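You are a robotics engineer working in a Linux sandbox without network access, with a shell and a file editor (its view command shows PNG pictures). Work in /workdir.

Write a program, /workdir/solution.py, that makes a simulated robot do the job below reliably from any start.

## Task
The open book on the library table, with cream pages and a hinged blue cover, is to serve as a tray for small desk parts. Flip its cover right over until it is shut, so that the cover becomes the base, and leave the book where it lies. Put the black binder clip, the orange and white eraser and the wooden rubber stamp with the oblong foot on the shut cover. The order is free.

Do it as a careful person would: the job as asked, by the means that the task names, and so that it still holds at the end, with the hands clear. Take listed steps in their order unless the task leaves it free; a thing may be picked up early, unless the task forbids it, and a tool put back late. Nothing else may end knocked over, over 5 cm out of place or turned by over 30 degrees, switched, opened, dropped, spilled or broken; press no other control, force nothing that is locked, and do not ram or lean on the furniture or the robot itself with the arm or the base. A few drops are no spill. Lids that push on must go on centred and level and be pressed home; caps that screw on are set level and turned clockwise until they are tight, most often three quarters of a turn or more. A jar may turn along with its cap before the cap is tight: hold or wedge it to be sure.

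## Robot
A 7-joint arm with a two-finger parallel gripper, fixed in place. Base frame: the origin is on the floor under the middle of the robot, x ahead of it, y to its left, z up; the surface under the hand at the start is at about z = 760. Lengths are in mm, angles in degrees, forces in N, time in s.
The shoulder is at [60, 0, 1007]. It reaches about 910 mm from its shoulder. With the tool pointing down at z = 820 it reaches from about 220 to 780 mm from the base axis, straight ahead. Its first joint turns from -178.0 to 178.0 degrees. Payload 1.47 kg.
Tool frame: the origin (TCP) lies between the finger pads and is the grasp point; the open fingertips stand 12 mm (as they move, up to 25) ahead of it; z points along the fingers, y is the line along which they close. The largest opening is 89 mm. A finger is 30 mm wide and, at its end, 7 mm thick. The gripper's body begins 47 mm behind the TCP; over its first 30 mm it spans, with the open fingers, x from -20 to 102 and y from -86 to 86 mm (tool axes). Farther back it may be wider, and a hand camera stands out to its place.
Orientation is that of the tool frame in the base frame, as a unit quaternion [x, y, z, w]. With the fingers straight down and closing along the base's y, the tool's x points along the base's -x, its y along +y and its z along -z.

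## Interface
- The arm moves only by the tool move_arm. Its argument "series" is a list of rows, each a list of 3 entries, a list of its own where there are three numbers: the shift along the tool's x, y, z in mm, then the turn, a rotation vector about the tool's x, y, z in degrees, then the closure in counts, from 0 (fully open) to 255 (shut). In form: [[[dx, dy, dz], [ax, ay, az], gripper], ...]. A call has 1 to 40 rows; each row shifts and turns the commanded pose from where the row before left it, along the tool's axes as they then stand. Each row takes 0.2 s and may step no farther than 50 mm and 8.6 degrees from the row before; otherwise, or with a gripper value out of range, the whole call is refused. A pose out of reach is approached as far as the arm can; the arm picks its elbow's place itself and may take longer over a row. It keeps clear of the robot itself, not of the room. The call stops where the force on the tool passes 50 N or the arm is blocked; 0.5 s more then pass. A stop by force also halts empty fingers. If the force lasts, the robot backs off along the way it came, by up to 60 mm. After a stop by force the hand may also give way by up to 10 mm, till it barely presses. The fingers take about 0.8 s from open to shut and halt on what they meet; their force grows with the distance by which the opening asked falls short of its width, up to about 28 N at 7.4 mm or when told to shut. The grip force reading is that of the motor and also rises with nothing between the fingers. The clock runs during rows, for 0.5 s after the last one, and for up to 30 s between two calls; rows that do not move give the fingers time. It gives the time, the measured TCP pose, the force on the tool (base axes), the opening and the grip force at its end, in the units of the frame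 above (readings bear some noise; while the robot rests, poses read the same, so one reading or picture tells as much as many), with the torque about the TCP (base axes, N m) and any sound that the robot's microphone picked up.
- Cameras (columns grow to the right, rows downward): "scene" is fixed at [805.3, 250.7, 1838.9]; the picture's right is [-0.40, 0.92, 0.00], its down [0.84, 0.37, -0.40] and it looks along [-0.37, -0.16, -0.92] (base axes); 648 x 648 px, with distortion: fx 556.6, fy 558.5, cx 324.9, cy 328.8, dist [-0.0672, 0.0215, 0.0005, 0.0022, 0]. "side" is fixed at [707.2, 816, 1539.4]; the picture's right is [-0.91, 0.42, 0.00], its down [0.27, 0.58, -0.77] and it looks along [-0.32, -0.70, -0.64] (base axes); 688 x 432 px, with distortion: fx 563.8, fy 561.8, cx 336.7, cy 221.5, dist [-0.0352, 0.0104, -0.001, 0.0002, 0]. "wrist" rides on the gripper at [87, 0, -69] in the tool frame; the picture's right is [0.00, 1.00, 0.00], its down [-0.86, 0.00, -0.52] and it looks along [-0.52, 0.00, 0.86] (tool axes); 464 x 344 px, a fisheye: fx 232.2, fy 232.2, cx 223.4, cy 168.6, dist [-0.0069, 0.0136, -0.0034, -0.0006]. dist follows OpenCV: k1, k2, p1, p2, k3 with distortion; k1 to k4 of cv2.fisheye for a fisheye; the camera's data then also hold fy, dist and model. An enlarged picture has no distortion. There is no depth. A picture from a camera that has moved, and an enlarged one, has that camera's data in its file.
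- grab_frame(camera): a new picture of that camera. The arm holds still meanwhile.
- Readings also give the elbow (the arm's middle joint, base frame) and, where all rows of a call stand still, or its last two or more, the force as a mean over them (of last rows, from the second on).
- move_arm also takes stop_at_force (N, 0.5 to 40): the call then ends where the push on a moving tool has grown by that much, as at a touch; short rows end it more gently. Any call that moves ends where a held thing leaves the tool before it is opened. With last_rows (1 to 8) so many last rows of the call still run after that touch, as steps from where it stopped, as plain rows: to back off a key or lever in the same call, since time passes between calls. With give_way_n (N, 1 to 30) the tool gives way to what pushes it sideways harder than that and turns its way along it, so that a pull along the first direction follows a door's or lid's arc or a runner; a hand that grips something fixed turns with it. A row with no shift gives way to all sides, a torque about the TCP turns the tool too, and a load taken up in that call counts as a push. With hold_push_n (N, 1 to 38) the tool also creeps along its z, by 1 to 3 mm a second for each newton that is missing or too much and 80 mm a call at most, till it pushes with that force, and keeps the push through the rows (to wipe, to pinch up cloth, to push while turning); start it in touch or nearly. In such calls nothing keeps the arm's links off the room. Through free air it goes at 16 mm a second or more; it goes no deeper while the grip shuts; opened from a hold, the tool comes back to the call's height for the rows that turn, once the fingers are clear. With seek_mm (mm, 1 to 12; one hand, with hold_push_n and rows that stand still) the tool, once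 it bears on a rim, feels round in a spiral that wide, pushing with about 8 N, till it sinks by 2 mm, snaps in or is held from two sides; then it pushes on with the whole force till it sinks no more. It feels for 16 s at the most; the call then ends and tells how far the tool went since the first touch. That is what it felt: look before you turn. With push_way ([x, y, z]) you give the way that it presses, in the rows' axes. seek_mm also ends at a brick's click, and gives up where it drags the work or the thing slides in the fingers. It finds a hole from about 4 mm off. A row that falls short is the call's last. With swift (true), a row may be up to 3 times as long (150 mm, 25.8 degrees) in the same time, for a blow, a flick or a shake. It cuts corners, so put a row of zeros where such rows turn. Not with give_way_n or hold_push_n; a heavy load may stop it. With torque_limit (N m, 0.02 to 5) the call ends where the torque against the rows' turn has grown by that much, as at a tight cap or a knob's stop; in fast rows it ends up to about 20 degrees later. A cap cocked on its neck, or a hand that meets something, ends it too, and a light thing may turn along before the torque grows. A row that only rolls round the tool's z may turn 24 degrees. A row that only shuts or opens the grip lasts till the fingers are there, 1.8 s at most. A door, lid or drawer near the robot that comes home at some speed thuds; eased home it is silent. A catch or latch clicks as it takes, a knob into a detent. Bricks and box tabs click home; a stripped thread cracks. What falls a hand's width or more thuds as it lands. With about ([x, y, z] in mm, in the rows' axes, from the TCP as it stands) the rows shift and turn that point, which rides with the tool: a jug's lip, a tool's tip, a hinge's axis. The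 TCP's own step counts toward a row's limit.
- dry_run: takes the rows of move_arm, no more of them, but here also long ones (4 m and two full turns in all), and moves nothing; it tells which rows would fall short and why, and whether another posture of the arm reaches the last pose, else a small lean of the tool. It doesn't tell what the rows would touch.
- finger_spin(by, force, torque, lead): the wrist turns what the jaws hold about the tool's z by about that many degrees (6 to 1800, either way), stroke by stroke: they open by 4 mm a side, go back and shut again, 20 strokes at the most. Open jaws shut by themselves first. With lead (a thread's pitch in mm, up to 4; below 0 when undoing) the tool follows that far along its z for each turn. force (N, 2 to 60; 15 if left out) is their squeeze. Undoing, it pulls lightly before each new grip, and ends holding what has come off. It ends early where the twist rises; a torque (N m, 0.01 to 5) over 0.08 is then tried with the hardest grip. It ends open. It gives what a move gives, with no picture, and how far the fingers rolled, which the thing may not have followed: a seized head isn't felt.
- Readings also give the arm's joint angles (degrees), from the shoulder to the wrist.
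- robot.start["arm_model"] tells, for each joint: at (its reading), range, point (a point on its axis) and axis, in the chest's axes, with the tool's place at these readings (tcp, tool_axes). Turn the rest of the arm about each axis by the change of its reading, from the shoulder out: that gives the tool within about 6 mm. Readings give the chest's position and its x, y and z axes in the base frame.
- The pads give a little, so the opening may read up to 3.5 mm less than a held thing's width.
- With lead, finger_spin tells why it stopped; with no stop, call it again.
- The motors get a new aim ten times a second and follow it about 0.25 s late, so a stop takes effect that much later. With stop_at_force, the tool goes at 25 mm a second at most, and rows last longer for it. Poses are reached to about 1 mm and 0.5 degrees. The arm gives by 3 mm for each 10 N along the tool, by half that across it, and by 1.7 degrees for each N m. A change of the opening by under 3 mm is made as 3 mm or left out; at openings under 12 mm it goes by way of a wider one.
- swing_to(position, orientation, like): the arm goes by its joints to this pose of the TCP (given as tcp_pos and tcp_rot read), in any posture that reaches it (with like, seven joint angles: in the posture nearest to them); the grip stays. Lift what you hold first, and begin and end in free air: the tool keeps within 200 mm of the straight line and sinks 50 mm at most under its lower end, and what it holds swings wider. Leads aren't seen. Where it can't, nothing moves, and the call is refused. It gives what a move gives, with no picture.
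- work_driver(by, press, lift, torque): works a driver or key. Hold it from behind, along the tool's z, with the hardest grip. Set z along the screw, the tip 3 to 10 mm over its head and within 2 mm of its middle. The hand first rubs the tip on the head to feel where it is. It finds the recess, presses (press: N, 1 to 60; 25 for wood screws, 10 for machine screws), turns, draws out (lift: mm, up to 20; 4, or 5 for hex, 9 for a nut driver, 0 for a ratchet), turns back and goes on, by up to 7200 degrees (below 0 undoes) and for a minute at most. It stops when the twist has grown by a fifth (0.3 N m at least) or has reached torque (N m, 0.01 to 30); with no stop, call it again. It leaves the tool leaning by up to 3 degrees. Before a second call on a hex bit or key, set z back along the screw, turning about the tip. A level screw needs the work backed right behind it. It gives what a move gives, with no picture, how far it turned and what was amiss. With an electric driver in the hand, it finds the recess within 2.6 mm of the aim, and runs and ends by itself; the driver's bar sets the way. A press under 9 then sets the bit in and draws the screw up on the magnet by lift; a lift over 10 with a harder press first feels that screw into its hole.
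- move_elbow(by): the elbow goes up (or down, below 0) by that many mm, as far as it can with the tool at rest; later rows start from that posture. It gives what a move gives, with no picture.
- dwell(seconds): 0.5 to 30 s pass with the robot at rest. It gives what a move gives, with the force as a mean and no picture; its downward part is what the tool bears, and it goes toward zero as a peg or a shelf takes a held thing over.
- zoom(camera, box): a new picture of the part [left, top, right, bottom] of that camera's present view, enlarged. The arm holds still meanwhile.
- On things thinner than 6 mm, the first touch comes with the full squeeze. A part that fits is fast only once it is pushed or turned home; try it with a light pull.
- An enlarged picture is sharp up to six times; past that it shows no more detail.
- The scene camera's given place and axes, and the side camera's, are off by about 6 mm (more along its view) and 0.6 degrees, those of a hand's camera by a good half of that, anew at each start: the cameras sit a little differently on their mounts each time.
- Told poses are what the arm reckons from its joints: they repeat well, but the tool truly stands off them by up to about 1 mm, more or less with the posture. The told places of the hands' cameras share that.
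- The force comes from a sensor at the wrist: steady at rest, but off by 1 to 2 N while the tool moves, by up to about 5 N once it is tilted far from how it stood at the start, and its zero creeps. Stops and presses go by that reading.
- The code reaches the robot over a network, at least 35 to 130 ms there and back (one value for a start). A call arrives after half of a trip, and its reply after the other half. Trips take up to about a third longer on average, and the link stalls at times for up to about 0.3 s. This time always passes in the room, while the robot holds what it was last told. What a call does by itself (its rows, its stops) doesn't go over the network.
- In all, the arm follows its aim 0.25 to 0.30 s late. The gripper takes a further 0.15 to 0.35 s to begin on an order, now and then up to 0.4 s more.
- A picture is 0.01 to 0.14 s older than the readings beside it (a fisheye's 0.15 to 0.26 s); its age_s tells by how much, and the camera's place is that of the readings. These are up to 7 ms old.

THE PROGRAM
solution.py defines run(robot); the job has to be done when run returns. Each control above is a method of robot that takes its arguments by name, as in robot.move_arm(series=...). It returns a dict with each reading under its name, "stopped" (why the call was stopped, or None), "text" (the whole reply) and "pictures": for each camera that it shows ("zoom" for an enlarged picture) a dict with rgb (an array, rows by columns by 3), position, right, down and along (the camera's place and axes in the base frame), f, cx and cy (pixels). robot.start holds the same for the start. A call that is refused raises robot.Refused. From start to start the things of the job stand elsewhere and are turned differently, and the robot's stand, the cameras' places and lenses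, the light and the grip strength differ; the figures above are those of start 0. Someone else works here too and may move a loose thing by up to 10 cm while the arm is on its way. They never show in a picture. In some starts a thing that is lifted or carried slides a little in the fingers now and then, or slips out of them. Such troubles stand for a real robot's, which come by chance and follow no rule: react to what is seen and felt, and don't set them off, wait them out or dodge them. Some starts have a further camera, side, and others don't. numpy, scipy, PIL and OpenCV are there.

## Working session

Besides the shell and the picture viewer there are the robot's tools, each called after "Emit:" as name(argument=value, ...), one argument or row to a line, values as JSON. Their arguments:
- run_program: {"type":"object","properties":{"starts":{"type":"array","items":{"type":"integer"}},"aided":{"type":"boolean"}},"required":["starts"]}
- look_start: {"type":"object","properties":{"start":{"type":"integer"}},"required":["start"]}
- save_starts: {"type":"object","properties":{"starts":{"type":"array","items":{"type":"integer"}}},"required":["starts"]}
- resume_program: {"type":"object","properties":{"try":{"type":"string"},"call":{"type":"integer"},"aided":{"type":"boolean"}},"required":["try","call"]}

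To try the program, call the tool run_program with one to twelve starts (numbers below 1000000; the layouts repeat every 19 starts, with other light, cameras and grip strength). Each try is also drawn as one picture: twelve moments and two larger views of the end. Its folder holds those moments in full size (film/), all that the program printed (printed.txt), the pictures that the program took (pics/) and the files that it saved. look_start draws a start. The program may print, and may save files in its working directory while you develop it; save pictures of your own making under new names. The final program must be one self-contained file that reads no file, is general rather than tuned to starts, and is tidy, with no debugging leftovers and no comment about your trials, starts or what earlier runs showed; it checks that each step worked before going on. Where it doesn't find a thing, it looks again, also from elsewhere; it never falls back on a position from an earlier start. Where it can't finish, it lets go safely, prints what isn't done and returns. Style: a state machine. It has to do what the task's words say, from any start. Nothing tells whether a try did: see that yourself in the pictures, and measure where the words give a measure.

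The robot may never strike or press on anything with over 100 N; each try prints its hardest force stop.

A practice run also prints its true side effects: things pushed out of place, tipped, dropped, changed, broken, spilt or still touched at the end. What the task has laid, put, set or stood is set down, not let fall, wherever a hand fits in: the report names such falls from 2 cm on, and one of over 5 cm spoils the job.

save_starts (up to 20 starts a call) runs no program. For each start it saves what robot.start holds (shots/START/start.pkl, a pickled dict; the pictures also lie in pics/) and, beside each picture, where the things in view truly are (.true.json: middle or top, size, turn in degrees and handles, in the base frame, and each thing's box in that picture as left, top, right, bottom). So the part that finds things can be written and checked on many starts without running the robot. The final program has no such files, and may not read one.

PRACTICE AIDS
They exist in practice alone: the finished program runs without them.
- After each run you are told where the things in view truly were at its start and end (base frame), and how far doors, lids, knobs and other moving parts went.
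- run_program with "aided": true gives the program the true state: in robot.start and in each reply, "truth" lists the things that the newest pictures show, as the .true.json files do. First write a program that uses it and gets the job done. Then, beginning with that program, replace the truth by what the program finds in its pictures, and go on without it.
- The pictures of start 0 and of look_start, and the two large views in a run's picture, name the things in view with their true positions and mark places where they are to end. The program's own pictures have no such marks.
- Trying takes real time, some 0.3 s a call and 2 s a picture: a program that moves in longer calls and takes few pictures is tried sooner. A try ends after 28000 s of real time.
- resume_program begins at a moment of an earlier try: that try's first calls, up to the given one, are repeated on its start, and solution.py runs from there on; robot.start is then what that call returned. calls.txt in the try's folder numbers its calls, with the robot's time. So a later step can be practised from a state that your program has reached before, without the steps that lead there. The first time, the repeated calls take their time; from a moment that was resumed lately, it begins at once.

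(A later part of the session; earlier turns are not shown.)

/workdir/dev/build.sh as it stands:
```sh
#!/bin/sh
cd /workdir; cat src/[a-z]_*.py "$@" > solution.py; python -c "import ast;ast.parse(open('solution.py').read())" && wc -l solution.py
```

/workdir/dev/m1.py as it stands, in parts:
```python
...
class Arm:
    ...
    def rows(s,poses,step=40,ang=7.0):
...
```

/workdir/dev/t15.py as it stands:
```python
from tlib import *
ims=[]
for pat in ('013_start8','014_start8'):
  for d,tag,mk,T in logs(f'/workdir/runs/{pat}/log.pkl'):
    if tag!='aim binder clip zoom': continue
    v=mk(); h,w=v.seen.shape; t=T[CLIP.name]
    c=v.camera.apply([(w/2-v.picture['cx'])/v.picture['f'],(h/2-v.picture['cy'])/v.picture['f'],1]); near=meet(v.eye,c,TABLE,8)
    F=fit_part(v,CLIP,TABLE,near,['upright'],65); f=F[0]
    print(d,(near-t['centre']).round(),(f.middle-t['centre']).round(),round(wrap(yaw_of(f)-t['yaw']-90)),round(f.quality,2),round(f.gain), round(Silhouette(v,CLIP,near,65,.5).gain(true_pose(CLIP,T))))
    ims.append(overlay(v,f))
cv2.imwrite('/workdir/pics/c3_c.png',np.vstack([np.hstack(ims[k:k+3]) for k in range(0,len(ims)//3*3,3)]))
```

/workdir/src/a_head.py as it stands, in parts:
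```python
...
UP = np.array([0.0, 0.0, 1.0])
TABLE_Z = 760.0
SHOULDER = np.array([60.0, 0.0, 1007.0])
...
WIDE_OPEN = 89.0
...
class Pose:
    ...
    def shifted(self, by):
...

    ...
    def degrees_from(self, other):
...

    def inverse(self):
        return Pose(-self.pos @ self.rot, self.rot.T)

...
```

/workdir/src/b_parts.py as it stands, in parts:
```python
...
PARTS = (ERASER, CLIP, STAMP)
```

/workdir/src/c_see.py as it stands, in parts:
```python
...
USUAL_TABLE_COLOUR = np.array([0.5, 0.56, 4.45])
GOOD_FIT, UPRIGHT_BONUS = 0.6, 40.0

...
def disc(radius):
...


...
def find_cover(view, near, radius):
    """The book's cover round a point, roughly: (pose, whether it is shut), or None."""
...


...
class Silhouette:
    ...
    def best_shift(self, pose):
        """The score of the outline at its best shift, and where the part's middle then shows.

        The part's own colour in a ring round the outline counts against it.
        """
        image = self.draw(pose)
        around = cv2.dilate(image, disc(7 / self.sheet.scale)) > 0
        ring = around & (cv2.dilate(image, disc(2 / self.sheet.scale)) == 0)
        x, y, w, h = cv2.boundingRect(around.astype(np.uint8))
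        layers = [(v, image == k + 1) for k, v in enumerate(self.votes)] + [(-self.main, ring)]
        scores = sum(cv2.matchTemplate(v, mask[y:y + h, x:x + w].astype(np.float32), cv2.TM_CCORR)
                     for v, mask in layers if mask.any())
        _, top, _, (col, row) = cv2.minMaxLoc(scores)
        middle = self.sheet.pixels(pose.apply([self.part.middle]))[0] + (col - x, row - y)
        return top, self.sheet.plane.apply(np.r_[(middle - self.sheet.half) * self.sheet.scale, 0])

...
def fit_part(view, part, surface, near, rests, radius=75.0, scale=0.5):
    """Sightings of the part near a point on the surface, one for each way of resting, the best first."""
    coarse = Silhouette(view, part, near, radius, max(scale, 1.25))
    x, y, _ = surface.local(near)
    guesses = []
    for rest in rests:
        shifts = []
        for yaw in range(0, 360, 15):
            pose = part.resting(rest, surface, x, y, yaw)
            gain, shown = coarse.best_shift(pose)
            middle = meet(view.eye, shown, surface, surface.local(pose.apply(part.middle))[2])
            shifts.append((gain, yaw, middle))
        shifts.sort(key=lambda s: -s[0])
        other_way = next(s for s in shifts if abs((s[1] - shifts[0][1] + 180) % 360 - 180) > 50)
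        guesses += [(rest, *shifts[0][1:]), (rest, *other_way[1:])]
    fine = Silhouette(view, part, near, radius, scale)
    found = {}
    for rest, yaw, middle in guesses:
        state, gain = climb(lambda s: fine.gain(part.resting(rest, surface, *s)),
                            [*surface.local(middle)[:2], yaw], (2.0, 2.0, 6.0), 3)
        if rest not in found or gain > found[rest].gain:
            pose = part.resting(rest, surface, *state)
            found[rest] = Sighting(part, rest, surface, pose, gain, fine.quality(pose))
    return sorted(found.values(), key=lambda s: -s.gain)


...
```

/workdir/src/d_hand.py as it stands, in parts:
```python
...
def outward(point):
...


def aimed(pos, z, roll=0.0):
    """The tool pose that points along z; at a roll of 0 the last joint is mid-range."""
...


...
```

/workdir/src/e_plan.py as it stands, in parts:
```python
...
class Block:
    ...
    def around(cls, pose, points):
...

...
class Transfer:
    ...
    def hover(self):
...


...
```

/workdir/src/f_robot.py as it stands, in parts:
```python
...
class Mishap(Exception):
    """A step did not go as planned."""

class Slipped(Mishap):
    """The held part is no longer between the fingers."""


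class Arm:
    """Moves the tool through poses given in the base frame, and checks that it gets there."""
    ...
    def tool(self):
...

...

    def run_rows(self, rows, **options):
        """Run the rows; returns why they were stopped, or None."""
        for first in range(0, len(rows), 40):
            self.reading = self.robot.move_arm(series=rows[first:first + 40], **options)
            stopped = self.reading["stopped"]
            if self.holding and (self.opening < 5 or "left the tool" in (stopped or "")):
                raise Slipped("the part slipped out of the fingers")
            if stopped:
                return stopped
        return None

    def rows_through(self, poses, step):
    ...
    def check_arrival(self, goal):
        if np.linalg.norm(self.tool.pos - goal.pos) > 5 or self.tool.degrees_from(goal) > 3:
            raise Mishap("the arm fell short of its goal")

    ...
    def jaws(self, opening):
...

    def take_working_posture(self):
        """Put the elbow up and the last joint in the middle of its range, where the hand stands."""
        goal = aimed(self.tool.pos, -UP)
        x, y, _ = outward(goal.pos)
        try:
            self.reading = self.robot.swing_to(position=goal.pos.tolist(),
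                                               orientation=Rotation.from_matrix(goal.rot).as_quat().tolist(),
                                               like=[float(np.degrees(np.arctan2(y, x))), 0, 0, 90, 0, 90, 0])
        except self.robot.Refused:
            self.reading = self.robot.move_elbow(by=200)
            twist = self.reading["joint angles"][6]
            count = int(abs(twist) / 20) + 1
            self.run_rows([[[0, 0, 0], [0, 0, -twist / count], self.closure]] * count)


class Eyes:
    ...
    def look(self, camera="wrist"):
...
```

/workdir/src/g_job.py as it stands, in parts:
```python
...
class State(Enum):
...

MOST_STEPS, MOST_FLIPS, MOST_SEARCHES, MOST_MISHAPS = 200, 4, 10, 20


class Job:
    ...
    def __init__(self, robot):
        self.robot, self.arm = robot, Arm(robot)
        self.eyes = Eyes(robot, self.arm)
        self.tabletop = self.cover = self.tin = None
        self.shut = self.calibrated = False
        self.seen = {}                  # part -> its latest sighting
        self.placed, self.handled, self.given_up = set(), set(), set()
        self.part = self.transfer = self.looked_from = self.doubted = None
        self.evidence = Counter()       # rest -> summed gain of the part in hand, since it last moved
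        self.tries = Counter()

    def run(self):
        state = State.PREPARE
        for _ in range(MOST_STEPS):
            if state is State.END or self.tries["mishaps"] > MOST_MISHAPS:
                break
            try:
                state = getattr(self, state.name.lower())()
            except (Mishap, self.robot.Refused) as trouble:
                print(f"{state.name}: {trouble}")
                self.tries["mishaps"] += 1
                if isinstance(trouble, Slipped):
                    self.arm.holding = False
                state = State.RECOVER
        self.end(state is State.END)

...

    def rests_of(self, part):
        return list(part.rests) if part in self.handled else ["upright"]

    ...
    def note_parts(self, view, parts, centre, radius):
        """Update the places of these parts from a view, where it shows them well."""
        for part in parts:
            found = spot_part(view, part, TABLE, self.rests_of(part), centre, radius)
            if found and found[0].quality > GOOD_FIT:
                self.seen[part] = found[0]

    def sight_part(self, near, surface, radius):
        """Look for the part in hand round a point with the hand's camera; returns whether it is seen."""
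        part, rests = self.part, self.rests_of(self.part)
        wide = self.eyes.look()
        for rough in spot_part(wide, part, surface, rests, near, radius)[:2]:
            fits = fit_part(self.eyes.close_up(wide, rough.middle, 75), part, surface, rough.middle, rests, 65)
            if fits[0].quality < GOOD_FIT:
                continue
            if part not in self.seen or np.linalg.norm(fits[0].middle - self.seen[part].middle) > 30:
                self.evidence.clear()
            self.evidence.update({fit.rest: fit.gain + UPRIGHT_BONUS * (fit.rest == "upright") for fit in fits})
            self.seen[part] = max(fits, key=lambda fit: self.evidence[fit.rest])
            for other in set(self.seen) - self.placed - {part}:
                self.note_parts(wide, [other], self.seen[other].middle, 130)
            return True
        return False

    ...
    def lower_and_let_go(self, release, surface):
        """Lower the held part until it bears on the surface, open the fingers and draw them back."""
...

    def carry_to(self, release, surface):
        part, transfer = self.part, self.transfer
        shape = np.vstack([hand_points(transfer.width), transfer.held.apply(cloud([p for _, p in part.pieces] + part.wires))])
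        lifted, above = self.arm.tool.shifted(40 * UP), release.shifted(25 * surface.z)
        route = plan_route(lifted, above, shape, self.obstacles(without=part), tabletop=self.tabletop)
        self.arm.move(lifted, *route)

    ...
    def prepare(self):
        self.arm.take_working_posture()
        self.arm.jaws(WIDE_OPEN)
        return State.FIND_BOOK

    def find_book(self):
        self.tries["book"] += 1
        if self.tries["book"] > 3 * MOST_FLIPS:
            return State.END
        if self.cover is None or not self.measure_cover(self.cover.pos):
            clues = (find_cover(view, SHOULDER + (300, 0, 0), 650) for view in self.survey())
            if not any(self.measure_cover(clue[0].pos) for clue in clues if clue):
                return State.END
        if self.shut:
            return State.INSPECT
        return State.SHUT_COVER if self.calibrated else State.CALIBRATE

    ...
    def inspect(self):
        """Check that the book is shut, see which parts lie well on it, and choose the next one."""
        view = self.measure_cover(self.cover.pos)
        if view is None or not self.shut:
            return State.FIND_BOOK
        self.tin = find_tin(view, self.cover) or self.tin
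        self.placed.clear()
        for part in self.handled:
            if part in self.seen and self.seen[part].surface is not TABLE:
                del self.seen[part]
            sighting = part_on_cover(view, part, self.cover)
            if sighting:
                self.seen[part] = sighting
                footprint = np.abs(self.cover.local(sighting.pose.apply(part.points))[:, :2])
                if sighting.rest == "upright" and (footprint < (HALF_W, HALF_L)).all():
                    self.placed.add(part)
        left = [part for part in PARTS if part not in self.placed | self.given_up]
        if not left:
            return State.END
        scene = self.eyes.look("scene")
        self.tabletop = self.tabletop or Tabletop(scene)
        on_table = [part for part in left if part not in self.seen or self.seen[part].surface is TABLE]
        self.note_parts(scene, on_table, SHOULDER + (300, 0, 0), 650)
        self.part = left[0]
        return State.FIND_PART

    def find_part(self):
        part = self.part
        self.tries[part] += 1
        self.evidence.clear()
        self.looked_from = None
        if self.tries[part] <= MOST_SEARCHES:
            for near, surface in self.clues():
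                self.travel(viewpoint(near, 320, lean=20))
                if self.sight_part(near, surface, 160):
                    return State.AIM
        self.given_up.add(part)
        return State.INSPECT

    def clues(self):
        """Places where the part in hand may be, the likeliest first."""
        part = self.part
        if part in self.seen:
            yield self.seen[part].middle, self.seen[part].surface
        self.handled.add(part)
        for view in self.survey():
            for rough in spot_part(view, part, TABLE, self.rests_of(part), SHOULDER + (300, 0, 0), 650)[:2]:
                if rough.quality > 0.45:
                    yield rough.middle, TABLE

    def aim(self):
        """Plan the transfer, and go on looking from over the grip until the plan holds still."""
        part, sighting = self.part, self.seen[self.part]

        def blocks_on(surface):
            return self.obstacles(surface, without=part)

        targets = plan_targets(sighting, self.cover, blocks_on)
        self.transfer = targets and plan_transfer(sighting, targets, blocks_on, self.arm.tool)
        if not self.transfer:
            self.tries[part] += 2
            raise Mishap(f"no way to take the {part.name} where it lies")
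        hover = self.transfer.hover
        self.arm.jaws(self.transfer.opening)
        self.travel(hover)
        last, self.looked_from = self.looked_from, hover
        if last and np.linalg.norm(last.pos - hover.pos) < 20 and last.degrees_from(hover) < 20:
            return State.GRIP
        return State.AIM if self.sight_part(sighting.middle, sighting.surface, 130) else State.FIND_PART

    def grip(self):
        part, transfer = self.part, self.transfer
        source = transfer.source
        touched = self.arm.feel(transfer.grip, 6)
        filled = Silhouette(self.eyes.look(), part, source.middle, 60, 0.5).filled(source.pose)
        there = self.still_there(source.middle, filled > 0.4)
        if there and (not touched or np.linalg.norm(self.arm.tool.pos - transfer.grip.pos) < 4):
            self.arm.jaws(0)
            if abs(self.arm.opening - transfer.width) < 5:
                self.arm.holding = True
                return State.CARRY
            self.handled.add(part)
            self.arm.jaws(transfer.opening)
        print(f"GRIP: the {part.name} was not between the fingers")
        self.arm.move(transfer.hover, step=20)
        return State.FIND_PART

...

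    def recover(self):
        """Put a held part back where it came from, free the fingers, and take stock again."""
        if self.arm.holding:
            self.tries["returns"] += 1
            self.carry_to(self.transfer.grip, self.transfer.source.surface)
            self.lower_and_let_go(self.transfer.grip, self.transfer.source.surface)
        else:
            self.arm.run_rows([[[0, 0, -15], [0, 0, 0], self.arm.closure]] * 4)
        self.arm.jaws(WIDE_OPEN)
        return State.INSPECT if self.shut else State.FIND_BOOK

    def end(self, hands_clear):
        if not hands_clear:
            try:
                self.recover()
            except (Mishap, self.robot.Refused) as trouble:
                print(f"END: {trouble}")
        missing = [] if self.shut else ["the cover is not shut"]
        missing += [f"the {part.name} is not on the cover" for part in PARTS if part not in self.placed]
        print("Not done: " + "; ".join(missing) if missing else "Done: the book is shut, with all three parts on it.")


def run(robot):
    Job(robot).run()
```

View /workdir/pics/c3_c.png

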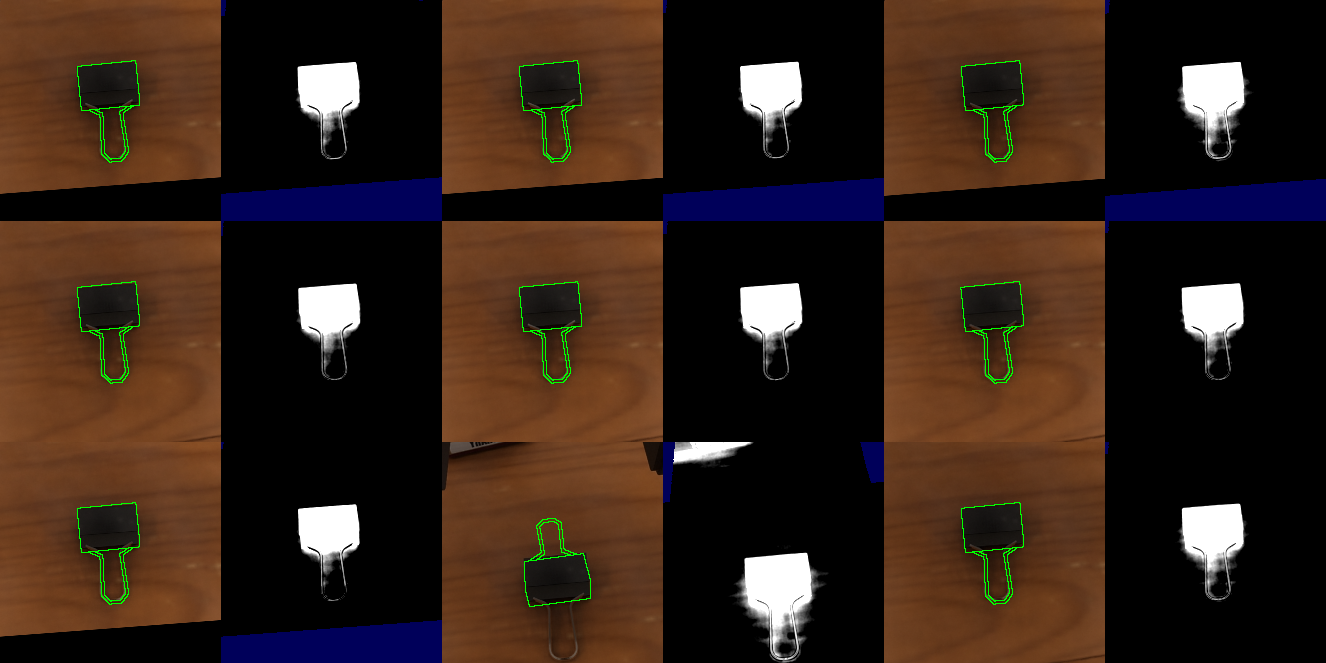

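```bash
cd /workdir && python - <<'E'
def sub(f,a,b):
    s=open(f).read(); assert s.count(a)==1,(f,a,s.count(a)); open(f,'w').write(s.replace(a,b))
C='src/c_see.py'; F='src/f_robot.py'; G='src/g_job.py'
sub(C,'''        around = cv2.dilate(image, disc(7 / self.sheet.scale)) > 0
        ring = around & (cv2.dilate(image, disc(2 / self.sheet.scale)) == 0)
        x, y, w, h = cv2.boundingRect(around.astype(np.uint8))
''','''        around = cv2.dilate(image * (image <= len(self.maps)), disc(7 / self.sheet.scale))
        ring = (around > 0) & (cv2.dilate(image, disc(2 / self.sheet.scale)) == 0)
        x, y, w, h = cv2.boundingRect(around | image)
''')
sub(C,'''        shifts.sort(key=lambda s: -s[0])
        other_way = next(s for s in shifts if abs((s[1] - shifts[0][1] + 180) % 360 - 180) > 50)
        guesses += [(rest, *shifts[0][1:]), (rest, *other_way[1:])]
''','''        shifts.sort(key=lambda s: -s[0])
        for least, most in ((0, 0), (50, 130), (135, 180)):
            guesses.append(next((rest, yaw, middle) for _, yaw, middle in shifts
                                if least <= abs((yaw - shifts[0][1] + 180) % 360 - 180) <= most))
''')

sub(F,'''    def take_working_posture(self):
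        """Put the elbow up and the last joint in the middle of its range, where the hand stands."""
        goal = aimed(self.tool.pos, -UP)
        x, y, _ = outward(goal.pos)
        try:
            self.reading = self.robot.swing_to(position=goal.pos.tolist(),
                                               orientation=Rotation.from_matrix(goal.rot).as_quat().tolist(),
                                               like=[float(np.degrees(np.arctan2(y, x))), 0, 0, 90, 0, 90, 0])
        except self.robot.Refused:
            self.reading = self.robot.move_elbow(by=200)
            twist = self.reading["joint angles"][6]
            count = int(abs(twist) / 20) + 1
            self.run_rows([[[0, 0, 0], [0, 0, -twist / count], self.closure]] * count)
''','''    def rise(self, height):
        """Go straight up to this height, as far as the arm can."""
        if self.tool.pos[2] < height:
            self.run_rows(self.rows_through([self.tool.shifted((height - self.tool.pos[2]) * UP)], 30))

    @property
    def twisted(self):
        """Whether the elbow has wandered to one side, which in the end drives a joint to its stop."""
        return abs(self.reading["joint angles"][2]) > 15

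    def take_working_posture(self):
        """Point down, with the elbow up and the last joint in the middle of its range. Needs free air."""
        goal = aimed(self.tool.pos, -UP)
        x, y, _ = outward(goal.pos)
        try:
            self.take(self.robot.swing_to(position=goal.pos.tolist(),
                                          orientation=Rotation.from_matrix(goal.rot).as_quat().tolist(),
                                          like=[float(np.degrees(np.arctan2(y, x))), 0, 0, 90, 0, 90, 0]))
        except self.robot.Refused:
            self.take(self.robot.move_elbow(by=200))
            twist = self.reading["joint angles"][6]
            count = int(abs(twist) / 20) + 1
            self.run_rows([[[0, 0, 0], [0, 0, -twist / count], self.closure]] * count)
''')
sub(F,'''    def run_rows(self, rows, **options):
        """Run the rows; returns why they were stopped, or None."""
        for first in range(0, len(rows), 40):
            self.reading = self.robot.move_arm(series=rows[first:first + 40], **options)
            stopped = self.reading["stopped"]
            if self.holding and (self.opening < 5 or "left the tool" in (stopped or "")):
                raise Slipped("the part slipped out of the fingers")
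            if stopped:
                return stopped
        return None
''','''    def take(self, reading):
        """Take in the reply to a move; returns why the move was stopped, or None."""
        self.reading, stopped = reading, reading["stopped"]
        if self.holding and (self.opening < 5 or "left the tool" in (stopped or "")):
            self.holding = False
            raise Mishap("the part slipped out of the fingers")
        return stopped

    def run_rows(self, rows, **options):
        """Run the rows; returns why they were stopped, or None."""
        for first in range(0, len(rows), 40):
            stopped = self.take(self.robot.move_arm(series=rows[first:first + 40], **options))
            if stopped:
                return stopped
        return None
''')
sub(F,'''class Slipped(Mishap):
    """The held part is no longer between the fingers."""


''','')
sub(G,'''                if isinstance(trouble, Slipped):
                    self.arm.holding = False
''','')
E
cd dev; python t15.py; grep -h "fell short\|out of reach" /workdir/runs/01[1-4]*/lines.txt | grep -v "joint 1 at" | head; for f in /workdir/runs/01[134]*/lines.txt; do echo -n "$f " ; grep -oE "q \[[-0-9, ]+\]" $f | tr -d 'q[]' | awk -F, '{for(i=1;i<=7;i++){if(NR==1||$i<lo[i])lo[i]=$i;if(NR==1||$i>hi[i])hi[i]=$i}}END{for(i=1;i<=7;i++)printf "%d..%d  ",lo[i],hi[i];print ""}'; done; python - <<'E'
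import pickle
s=pickle.load(open('/workdir/shots/0/start.pkl','rb')); print([j['range'] for j in s['arm_model']['joints']] if 'joints' in s['arm_model'] else s['arm_model'])
E
```

```text
013_start8 [-22. -24.   0.] [-1. -1.  0.] -1 0.88 1105 1062
013_start8 [-22. -22.   0.] [ 0. -0.  0.] -1 0.9 1099 1078
013_start8 [-22. -22.   0.] [-0. -1.  0.] -1 0.85 1119 1096
013_start8 [4. 4. 0.] [-0. -1.  0.] -1 0.9 930 898
013_start8 [3. 5. 0.] [-0. -1.  0.] -1 0.92 939 911
013_start8 [3. 6. 0.] [-0. -1.  0.] -1 0.91 950 927
013_start8 [-22. -21.   0.] [-0.  0.  0.] 0 0.93 1093 1091
013_start8 [-21. -22.   0.] [-0. -1.  0.] -1 0.79 1130 1109
013_start8 [4. 5. 0.] [-0. -0.  0.] -1 0.88 943 928
013_start8 [3. 6. 0.] [-0. -1.  0.] -1 0.83 965 945
014_start8 [-21. -23.   0.] [-0. -1.  0.] -1 0.84 1127 1104
/workdir/runs/011_start0/lines.txt -10..61  -16..58  -29..26  58..130  -57..39  40..103  -145..80  
/workdir/runs/011_start12/lines.txt -100..51  -19..70  38..106  50..124  -70..35  53..106  -68..157  
/workdir/runs/013_start1/lines.txt 9..88  -34..59  -22..10  46..150  -42..53  32..106  -62..86  
/workdir/runs/013_start2/lines.txt -2..97  -19..66  -64..21  52..138  -53..65  28..106  -108..79  
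/workdir/runs/013_start3/lines.txt 38..89  -13..54  0..18  54..113  -51..22  60..113  -55..53  
/workdir/runs/013_start4/lines.txt -19..76  -35..59  -37..29  57..123  -56..42  39..109  -88..83  
/workdir/runs/013_start5/lines.txt 11..150  -27..69  -126..3  52..142  -43..56  40..107  -74..73  
/workdir/runs/013_start6/lines.txt 13..94  -31..62  -61..7  59..134  -48..52  40..112  -50..73  
/workdir/runs/013_start7/lines.txt -18..63  -37..65  -20..38  51..148  -58..37  33..106  -88..81  
/workdir/runs/013_start8/lines.txt -31..78  -22..56  0..57  55..134  -61..35  41..117  -59..98  
/workdir/runs/014_start10/lines.txt -8..74  -38..60  -2..29  52..153  -53..42  37..111  -54..87  
/workdir/runs/014_start11/lines.txt -3..69  -30..64  -15..30  52..146  -54..44  40..108  -56..81  
/workdir/runs/014_start3/lines.txt 8..95  -33..56  -53..15  57..149  -48..52  38..112  -57..88  
/workdir/runs/014_start5/lines.txt 19..176  -73..40  -131..3  52..142  -73..56  40..119  -76..121  
/workdir/runs/014_start8/lines.txt -17..70  -20..50  -22..45  70..134  -59..39  40..109  -58..94  
/workdir/runs/014_start9/lines.txt 15..84  -18..54  -38..4  66..137  -46..53  40..105  -53..80  
{'at': [36.0, -8.1, -1.13, 88.99, -0.19, 99.17, -145.2], 'range': [[-175.0, 175.0], [-116.0, 118.0], [-175.0, 175.0], [-3.0, 181.0], [-175.0, 175.0], [-95.0, 178.0], [-175.0, 175.0]], 'point': [[60.0, 0.0, 0.0], [60.0, 0.0, 0.0], [26.6, -24.3, 290.1], [69.3, 5.4, 297.5], [336.8, 191.5, 428.2], [336.8, 191.5, 428.2], [399.2, 234.8, 331.1]], 'axis': [[0.0, 0.0, 1.0], [-0.5877, 0.809, 0.0], [-0.114, -0.0828, 0.99], [-0.5718, 0.8204, 0.0028], [0.8103, 0.5643, 0.1583], [-0.5714, 0.8207, -0.0006], [-0.0005, -0.0011, -1.0]], 'slides': [False, False, False, False, False, False, False], 'tcp': [399.1, 234.7, 181.3], 'tool_axes':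 [[-1.0, -0.0008, 0.0005], [-0.0008, 1.0, -0.0011], [-0.0005, -0.0011, -1.0]]}
```

```bash
cd /workdir && python - <<'E'
def sub(f,a,b):
    s=open(f).read(); assert s.count(a)==1,(f,a,s.count(a)); open(f,'w').write(s.replace(a,b))
C='src/c_see.py'; F='src/f_robot.py'; G='src/g_job.py'
sub(G,'''MOST_STEPS, MOST_FLIPS, MOST_SEARCHES, MOST_MISHAPS = 200, 4, 10, 20
''','''MOST_STEPS, MOST_FLIPS, MOST_SEARCHES, MOST_LOOKS, MOST_MISHAPS = 300, 4, 12, 4, 25
FREE_AIR_Z = TABLE_Z + 350
WORK_AREA = (SHOULDER + (300, 0, 0), 650)       # middle and radius
''')
sub(G,'''        self.part = self.transfer = self.looked_from = self.doubted = None
''','''        self.part = self.transfer = self.doubted = None
        self.looked_from = []           # the poses over the grip from which the part in hand was seen
        self.missed = []                # the places where the fingers closed on nothing that fitted
''')
sub(G,'''    def rests_of(self, part):''','''    def untwist(self):
        if self.arm.twisted:
            self.arm.rise(FREE_AIR_Z)
            self.arm.take_working_posture()

    def rests_of(self, part):''')
sub(G,'''            if found and found[0].quality > GOOD_FIT:
                self.seen[part] = found[0]
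''','''            if found and found[0].quality > (SURE_FIT if part in self.seen else GOOD_FIT):
                self.seen[part] = found[0]
''')
sub(C,"GOOD_FIT, UPRIGHT_BONUS = 0.6, 40.0","GOOD_FIT, SURE_FIT, UPRIGHT_BONUS = 0.6, 0.68, 40.0")
sub(G,'''            if fits[0].quality < GOOD_FIT:
                continue
''','''            misses = sum(np.linalg.norm(place - fits[0].middle) < 25 for place in self.missed)
            if fits[0].quality < GOOD_FIT + 0.07 * misses:
                continue
''')
sub(G,'''        self.arm.take_working_posture()
        self.arm.jaws(WIDE_OPEN)
        return State.FIND_BOOK
''','''        self.note_parts(self.eyes.look("scene"), PARTS, *WORK_AREA)
        self.arm.take_working_posture()
        self.arm.jaws(WIDE_OPEN)
        return State.FIND_BOOK
''')
sub(G,"find_cover(view, SHOULDER + (300, 0, 0), 650)","find_cover(view, *WORK_AREA)")
sub(G,"self.note_parts(scene, on_table, SHOULDER + (300, 0, 0), 650)","self.note_parts(scene, on_table, *WORK_AREA)")
sub(G,"self.rests_of(part), SHOULDER + (300, 0, 0), 650)[:2]","self.rests_of(part), *WORK_AREA)[:2]")
sub(G,'''        self.part = left[0]
        return State.FIND_PART
''','''        self.part = left[0]
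        self.missed.clear()
        self.untwist()
        return State.FIND_PART
''')
sub(G,"        self.looked_from = None\n","        self.looked_from.clear()\n")
sub(G,'''        last, self.looked_from = self.looked_from, hover
        if last and np.linalg.norm(last.pos - hover.pos) < 20 and last.degrees_from(hover) < 20:
            return State.GRIP
        return State.AIM''','''        if len(self.looked_from) >= MOST_LOOKS or any(last.close_to(hover, 20, 20) for last in self.looked_from[-1:]):
            return State.GRIP
        self.looked_from.append(hover)
        return State.AIM''')
sub('src/a_head.py','''    def inverse(self):''','''    def close_to(self, other, mm, degrees):
        return np.linalg.norm(self.pos - other.pos) < mm and self.degrees_from(other) < degrees

    def inverse(self):''')
sub(F,"if np.linalg.norm(self.tool.pos - goal.pos) > 5 or self.tool.degrees_from(goal) > 3:","if not self.tool.close_to(goal, 5, 3):")
sub(G,"if there and (not touched or np.linalg.norm(self.arm.tool.pos - transfer.grip.pos) < 4):","if there and (not touched or self.arm.tool.close_to(transfer.grip, 4, 3)):")
sub(G,'''            self.handled.add(part)
            self.arm.jaws(transfer.opening)
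''','''            self.handled.add(part)
            self.missed.append(source.middle)
            self.arm.jaws(transfer.opening)
''')
s=open(G).read()
i=s.index('    def recover(self):'); j=s.index('        missing = [] if self.shut')
s=s[:i]+'''    def recover(self):
        """Put a held part back where it came from, free the fingers, and take stock again."""
        if self.arm.holding:
            self.tries["put back"] += 1
            if self.tries["put back"] <= 2:
                self.untwist()
                self.carry_to(self.transfer.grip, self.transfer.source.surface)
                self.lower_and_let_go(self.transfer.grip, self.transfer.source.surface)
            else:
                self.let_go_below()
        else:
            self.arm.back_off(60)
        self.tries["put back"] = 0
        self.arm.jaws(WIDE_OPEN)
        return State.INSPECT if self.shut else State.FIND_BOOK

    def end(self, hands_clear):
        """Leave the hand empty and clear of everything, and tell what is not done."""
        try:
            if self.arm.holding:
                self.let_go_below()
            if not hands_clear:
                self.arm.back_off(60)
        except (Mishap, self.robot.Refused) as trouble:
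            print(f"END: {trouble}")
'''+s[j:]
open(G,'w').write(s)
sub(G,'''    def carry_to(self, release, surface):''','''    def let_go_below(self):
        """The last resort with a held part: set it on whatever lies under it."""
        tool = self.arm.tool
        self.arm.run_rows(self.arm.rows_through([tool.shifted((TABLE_Z - tool.pos[2]) * UP)], 3), stop_at_force=2)
        self.arm.jaws(min(WIDE_OPEN, self.transfer.width + 16))
        self.arm.back_off(80)

    def carry_to(self, release, surface):''')
sub(F,'''    @property
    def twisted(self):''','''    def back_off(self, distance):
        """Draw the fingers straight back, as far as the arm can."""
        self.run_rows(self.rows_through([self.tool.shifted(-distance * self.tool.z)], 15))

    @property
    def twisted(self):''')
E
dev/build.sh dev/hook.py; grep -h -A1 ">> set_down" runs/01[134]*/lines.txt | grep -oE "stopped in row [0-9]+" | sort | uniq -c
```

```text
1472 solution.py
      1 stopped in row 11
      1 stopped in row 14
      2 stopped in row 15
      3 stopped in row 16
      5 stopped in row 17
      7 stopped in row 18
     11 stopped in row 19
      9 stopped in row 20
      1 stopped in row 22
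```

Emit:
run_program(
  starts=[5,10,11,13,14,15,16,17,18],
  aided=true,
)

```text
start 5: the program ran to its end; ended at 174 s after 92 calls; force stops 0; side effects: none; picture: runs/015_start5/film.png
truly, at the start (base frame, mm): book cover middle [354.0, 410.0, 883.0], turned to 185.0 degrees (shut 0.0, open 185.0); binder clip middle [568.0, -36.0, 768.0], turned -38.0 degrees; eraser middle [662.0, 46.0, 766.0], turned 142.0 degrees; rubber stamp middle [870.0, -92.0, 799.0], turned 1.0 degrees
truly, at the end (base frame, mm): book cover middle [451.0, 314.0, 882.0], turned to -0.0 degrees (shut 0.0, open 185.0); binder clip middle [417.0, 281.0, 901.0], turned -135.0 degrees; eraser middle [487.0, 355.0, 879.0], turned 134.0 degrees; rubber stamp middle [458.0, 319.0, 921.0], turned -45.0 degrees; book middle [446.0, 315.0, 869.0], turned -46.0 degrees; lid middle [408.0, 302.0, 847.0], turned -45.0 degrees; biscuit tin middle [408.0, 302.0, 802.0], turned -45.0 degrees
truly, parts that move: book cover turns from 0 (shut) to 185 (open) degrees: 185 at the start, -0 to 185 on the way, -0 at the end; kitchen scale tare button slides from 0 (shut) to 2 (open) mm: -0 at the start, -0 to -0 on the way, -0 at the end; kettle switch turns from 0 (shut) to 14 (open) degrees: 0 at the start, 0 to 0 on the way, 0 at the end
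Done: the book is shut, with all three parts on it.
pr fb ca sh in fp ai ai gr ca se in fp ai ai gr ca se in fp ai ai gr ca se in

start 10: the program ran to its end; ended at 172 s after 101 calls; force stops 0; side effects: none; picture: runs/015_start10/film.png
truly, at the start (base frame, mm): book cover middle [390.0, 446.0, 883.0], turned to 185.0 degrees (shut 0.0, open 185.0); binder clip middle [552.0, 70.0, 768.0], turned 82.0 degrees; eraser middle [589.0, 181.0, 766.0], turned -47.0 degrees; rubber stamp middle [851.0, -17.0, 799.0], turned 150.0 degrees; book middle [481.0, 351.0, 870.0], turned -45.0 degrees; lid middle [443.0, 337.0, 848.0], turned -45.0 degrees
truly, at the end (base frame, mm): book cover middle [486.0, 350.0, 882.0], turned to -0.0 degrees (shut 0.0, open 185.0); binder clip middle [452.0, 315.0, 901.0], turned 45.0 degrees; eraser middle [506.0, 371.0, 884.0], turned -46.0 degrees; rubber stamp middle [490.0, 345.0, 923.0], turned 137.0 degrees; book middle [482.0, 351.0, 869.0], turned -46.0 degrees; lid middle [443.0, 337.0, 847.0], turned -45.0 degrees; biscuit tin middle [443.0, 337.0, 802.0], turned -45.0 degrees
truly, parts that move: book cover turns from 0 (shut) to 185 (open) degrees: 185 at the start, -0 to 185 on the way, -0 at the end; kitchen scale tare button slides from 0 (shut) to 2 (open) mm: -0 at the start, -0 to -0 on the way, -0 at the end; kettle switch turns from 0 (shut) to 14 (open) degrees: 0 at the start, 0 to 0 on the way, 0 at the end
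Done: the book is shut, with all three parts on it.
pr fb ca sh in fp ai ai gr ca se in fp ai fp ai ai gr ca se in fp ai ai gr ca se in

start 11: the program ran to its end; ended at 164 s after 94 calls; force stops 0; side effects: none; picture: runs/015_start11/film.png
truly, at the start (base frame, mm): book cover middle [354.0, 410.0, 883.0], turned to 185.0 degrees (shut 0.0, open 185.0); binder clip middle [618.0, 111.0, 768.0], turned 154.0 degrees; eraser middle [568.0, 233.0, 766.0], turned -136.0 degrees; rubber stamp middle [515.0, 149.0, 799.0], turned 81.0 degrees; book middle [446.0, 316.0, 870.0], turned -45.0 degrees; lid middle [408.0, 302.0, 848.0], turned -45.0 degrees
truly, at the end (base frame, mm): book cover middle [451.0, 314.0, 882.0], turned to -0.0 degrees (shut 0.0, open 185.0); binder clip middle [416.0, 281.0, 901.0], turned 45.0 degrees; eraser middle [488.0, 354.0, 879.0], turned 133.0 degrees; rubber stamp middle [459.0, 320.0, 921.0], turned 136.0 degrees; book middle [447.0, 315.0, 869.0], turned -46.0 degrees; lid middle [408.0, 302.0, 847.0], turned -45.0 degrees; biscuit tin middle [408.0, 302.0, 802.0], turned -45.0 degrees
truly, parts that move: book cover turns from 0 (shut) to 185 (open) degrees: 185 at the start, -0 to 185 on the way, -0 at the end; kitchen scale tare button slides from 0 (shut) to 2 (open) mm: -0 at the start, -0 to -0 on the way, -0 at the end
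Done: the book is shut, with all three parts on it.
pr fb ca sh in fp ai ai gr ca se in fp ai ai gr ca se in fp ai ai gr ca se in

start 13: the program ran to its end; ended at 171 s after 93 calls; force stops 0; side effects: none; picture: runs/015_start13/film.png
truly, at the start (base frame, mm): book cover middle [284.0, 410.0, 883.0], turned to 185.0 degrees (shut 0.0, open 185.0); binder clip middle [533.0, -82.0, 768.0], turned 147.0 degrees; eraser middle [462.0, 62.0, 766.0], turned 157.0 degrees; rubber stamp middle [644.0, -158.0, 799.0], turned 125.0 degrees; book middle [375.0, 316.0, 870.0], turned -45.0 degrees
truly, at the end (base frame, mm): book cover middle [380.0, 314.0, 882.0], turned to -0.0 degrees (shut 0.0, open 185.0); binder clip middle [343.0, 282.0, 901.0], turned 46.0 degrees; eraser middle [419.0, 354.0, 878.0], turned 134.0 degrees; rubber stamp middle [388.0, 318.0, 921.0], turned 134.0 degrees; book middle [376.0, 315.0, 869.0], turned -46.0 degrees; lid middle [337.0, 302.0, 847.0], turned -45.0 degrees; biscuit tin middle [337.0, 302.0, 802.0], turned -45.0 degrees
truly, parts that move: book cover turns from 0 (shut) to 185 (open) degrees: 185 at the start, -0 to 185 on the way, -0 at the end; kitchen scale tare button slides from 0 (shut) to 2 (open) mm: -0 at the start, -0 to -0 on the way, -0 at the end
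Done: the book is shut, with all three parts on it.
pr fb ca sh in fp ai ai gr ca se in fp ai ai gr ca se in fp ai ai gr ca se in

start 14: the program ran to its end; ended at 175 s after 94 calls; force stops 0; side effects: none; picture: runs/015_start14/film.png
truly, at the start (base frame, mm): book cover middle [354.0, 410.0, 883.0], turned to 185.0 degrees (shut 0.0, open 185.0); binder clip middle [520.0, 164.0, 768.0], turned 161.0 degrees; eraser middle [765.0, -8.0, 766.0], turned -90.0 degrees; rubber stamp middle [644.0, 82.0, 799.0], turned 137.0 degrees
truly, at the end (base frame, mm): book cover middle [451.0, 314.0, 882.0], turned to -0.0 degrees (shut 0.0, open 185.0); binder clip middle [415.0, 282.0, 901.0], turned 45.0 degrees; eraser middle [489.0, 353.0, 879.0], turned -46.0 degrees; rubber stamp middle [456.0, 317.0, 922.0], turned 134.0 degrees; book middle [446.0, 315.0, 869.0], turned -46.0 degrees; lid middle [408.0, 302.0, 847.0], turned -45.0 degrees; biscuit tin middle [408.0, 302.0, 802.0], turned -45.0 degrees
truly, parts that move: book cover turns from 0 (shut) to 185 (open) degrees: 185 at the start, -0 to 185 on the way, -0 at the end; kitchen scale tare button slides from 0 (shut) to 2 (open) mm: -0 at the start, -0 to -0 on the way, -0 at the end; kettle switch turns from 0 (shut) to 14 (open) degrees: 0 at the start, 0 to 0 on the way, 0 at the end
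Done: the book is shut, with all three parts on it.
pr fb ca sh in fp ai ai gr ca se in fp ai ai gr ca se in fp ai ai gr ca se in

start 15: the program ran to its end; ended at 407 s after 232 calls; force stops 0; side effects: none; picture: runs/015_start15/film.png
truly, at the start (base frame, mm): book cover middle [319.0, 446.0, 883.0], turned to 185.0 degrees (shut 0.0, open 185.0); binder clip middle [525.0, 72.0, 768.0], turned 113.0 degrees; eraser middle [526.0, 221.0, 766.0], turned -65.0 degrees; rubber stamp middle [604.0, 10.0, 799.0], turned -133.0 degrees
truly, at the end (base frame, mm): book cover middle [416.0, 350.0, 882.0], turned to -0.0 degrees (shut 0.0, open 185.0); binder clip middle [381.0, 315.0, 901.0], turned 45.0 degrees; eraser middle [454.0, 386.0, 879.0], turned -46.0 degrees; rubber stamp middle [432.0, 361.0, 919.0], turned -36.0 degrees; book middle [411.0, 351.0, 869.0], turned -46.0 degrees; lid middle [373.0, 337.0, 847.0], turned -45.0 degrees; biscuit tin middle [373.0, 337.0, 802.0], turned -45.0 degrees
truly, parts that move: book cover turns from 0 (shut) to 185 (open) degrees: 185 at the start, -0 to 185 on the way, -0 at the end; left table drawer slides from 0 (shut) to 281 (open) mm: 0 at the start, 0 to 0 on the way, 0 at the end; kitchen scale tare button slides from 0 (shut) to 2 (open) mm: -0 at the start, -0 to -0 on the way, -0 at the end; middle table drawer slides from 0 (shut) to 281 (open) mm: 0 at the start, 0 to 0 on the way, 0 at the end; kettle switch turns from 0 (shut) to 14 (open) degrees: 0 at the start, 0 to 0 on the way, 0 at the end
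CARRY: the part slipped out of the fingers
Not done: the eraser is not on the cover; the rubber stamp is not on the cover
pr fb ca sh in fp ai ai gr ca se in fp ai ai gr ca re in fp ai ai gr ca se in fp ai ai gr ca se in fp in fp in fp in

start 16: the program ran to its end; ended at 170 s after 93 calls; force stops 0; side effects: none; picture: runs/015_start16/film.png
truly, at the start (base frame, mm): book cover middle [319.0, 375.0, 883.0], turned to 185.0 degrees (shut 0.0, open 185.0); binder clip middle [513.0, -32.0, 768.0], turned 86.0 degrees; eraser middle [602.0, -78.0, 766.0], turned 72.0 degrees; rubber stamp middle [510.0, 190.0, 799.0], turned -48.0 degrees; book middle [411.0, 280.0, 870.0], turned -45.0 degrees; lid middle [373.0, 267.0, 848.0], turned -45.0 degrees
truly, at the end (base frame, mm): book cover middle [416.0, 279.0, 882.0], turned to -0.0 degrees (shut 0.0, open 185.0); binder clip middle [382.0, 246.0, 901.0], turned 45.0 degrees; eraser middle [454.0, 318.0, 879.0], turned -46.0 degrees; rubber stamp middle [425.0, 284.0, 921.0], turned -46.0 degrees; book middle [411.0, 280.0, 869.0], turned -45.0 degrees; lid middle [373.0, 267.0, 847.0], turned -45.0 degrees; biscuit tin middle [373.0, 267.0, 802.0], turned -45.0 degrees
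truly, parts that move: book cover turns from 0 (shut) to 185 (open) degrees: 185 at the start, -0 to 185 on the way, -0 at the end; kitchen scale tare button slides from 0 (shut) to 2 (open) mm: -0 at the start, -0 to -0 on the way, -0 at the end
Done: the book is shut, with all three parts on it.
pr fb ca sh in fp ai ai gr ca se in fp ai ai gr ca se in fp ai ai gr ca se in

start 17: the program ran to its end; ended at 181 s after 104 calls; force stops 0; side effects: none; picture: runs/015_start17/film.png
truly, at the start (base frame, mm): book cover middle [354.0, 481.0, 883.0], turned to 185.0 degrees (shut 0.0, open 185.0); binder clip middle [522.0, 197.0, 768.0], turned -76.0 degrees; eraser middle [774.0, 34.0, 766.0], turned -78.0 degrees; rubber stamp middle [582.0, 272.0, 799.0], turned 68.0 degrees; book middle [446.0, 387.0, 870.0], turned -45.0 degrees; lid middle [408.0, 373.0, 848.0], turned -45.0 degrees; biscuit tin middle [408.0, 373.0, 802.0], turned -45.0 degrees
truly, at the end (base frame, mm): book cover middle [451.0, 385.0, 882.0], turned to -0.0 degrees (shut 0.0, open 185.0); binder clip middle [416.0, 351.0, 901.0], turned -135.0 degrees; eraser middle [490.0, 425.0, 878.0], turned -46.0 degrees; rubber stamp middle [460.0, 391.0, 921.0], turned 137.0 degrees; book middle [446.0, 386.0, 869.0], turned -46.0 degrees; lid middle [408.0, 373.0, 847.0], turned -45.0 degrees; biscuit tin middle [408.0, 373.0, 802.0], turned -45.0 degrees
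truly, parts that move: book cover turns from 0 (shut) to 185 (open) degrees: 185 at the start, -0 to 185 on the way, -0 at the end; kitchen scale tare button slides from 0 (shut) to 2 (open) mm: -0 at the start, -0 to -0 on the way, -0 at the end; kettle switch turns from 0 (shut) to 14 (open) degrees: 0 at the start, 0 to 0 on the way, 0 at the end
GRIP: the eraser was not between the fingers
Done: the book is shut, with all three parts on it.
pr fb ca sh in fp ai ai gr fp ai ai gr ca se in fp ai ai gr ca se in fp ai ai gr ca se in

start 18: the program ran to its end; ended at 182 s after 104 calls; force stops 0; side effects: none; picture: runs/015_start18/film.png
truly, at the start (base frame, mm): book cover middle [354.0, 410.0, 883.0], turned to 185.0 degrees (shut 0.0, open 185.0); binder clip middle [740.0, -59.0, 768.0], turned 79.0 degrees; eraser middle [584.0, 235.0, 766.0], turned -24.0 degrees; rubber stamp middle [614.0, 45.0, 799.0], turned -74.0 degrees; book middle [446.0, 316.0, 870.0], turned -45.0 degrees; lid middle [408.0, 302.0, 848.0], turned -45.0 degrees; biscuit tin middle [408.0, 302.0, 802.0], turned -45.0 degrees
truly, at the end (base frame, mm): book cover middle [451.0, 314.0, 882.0], turned to -0.0 degrees (shut 0.0, open 185.0); binder clip middle [416.0, 279.0, 901.0], turned 45.0 degrees; eraser middle [487.0, 351.0, 879.0], turned -46.0 degrees; rubber stamp middle [461.0, 320.0, 921.0], turned -49.0 degrees; book middle [446.0, 315.0, 869.0], turned -46.0 degrees; lid middle [408.0, 302.0, 847.0], turned -45.0 degrees; biscuit tin middle [408.0, 302.0, 802.0], turned -45.0 degrees
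truly, parts that move: book cover turns from 0 (shut) to 185 (open) degrees: 185 at the start, -0 to 185 on the way, -0 at the end; kitchen scale tare button slides from 0 (shut) to 2 (open) mm: -0 at the start, -0 to -0 on the way, -0 at the end; kettle switch turns from 0 (shut) to 14 (open) degrees: 0 at the start, 0 to 0 on the way, 0 at the end
GRIP: the binder clip was not between the fingers
Done: the book is shut, with all three parts on it.
pr fb ca sh in fp ai ai gr ca se in fp ai ai gr fp ai ai gr ca se in fp ai ai gr ca se in
```

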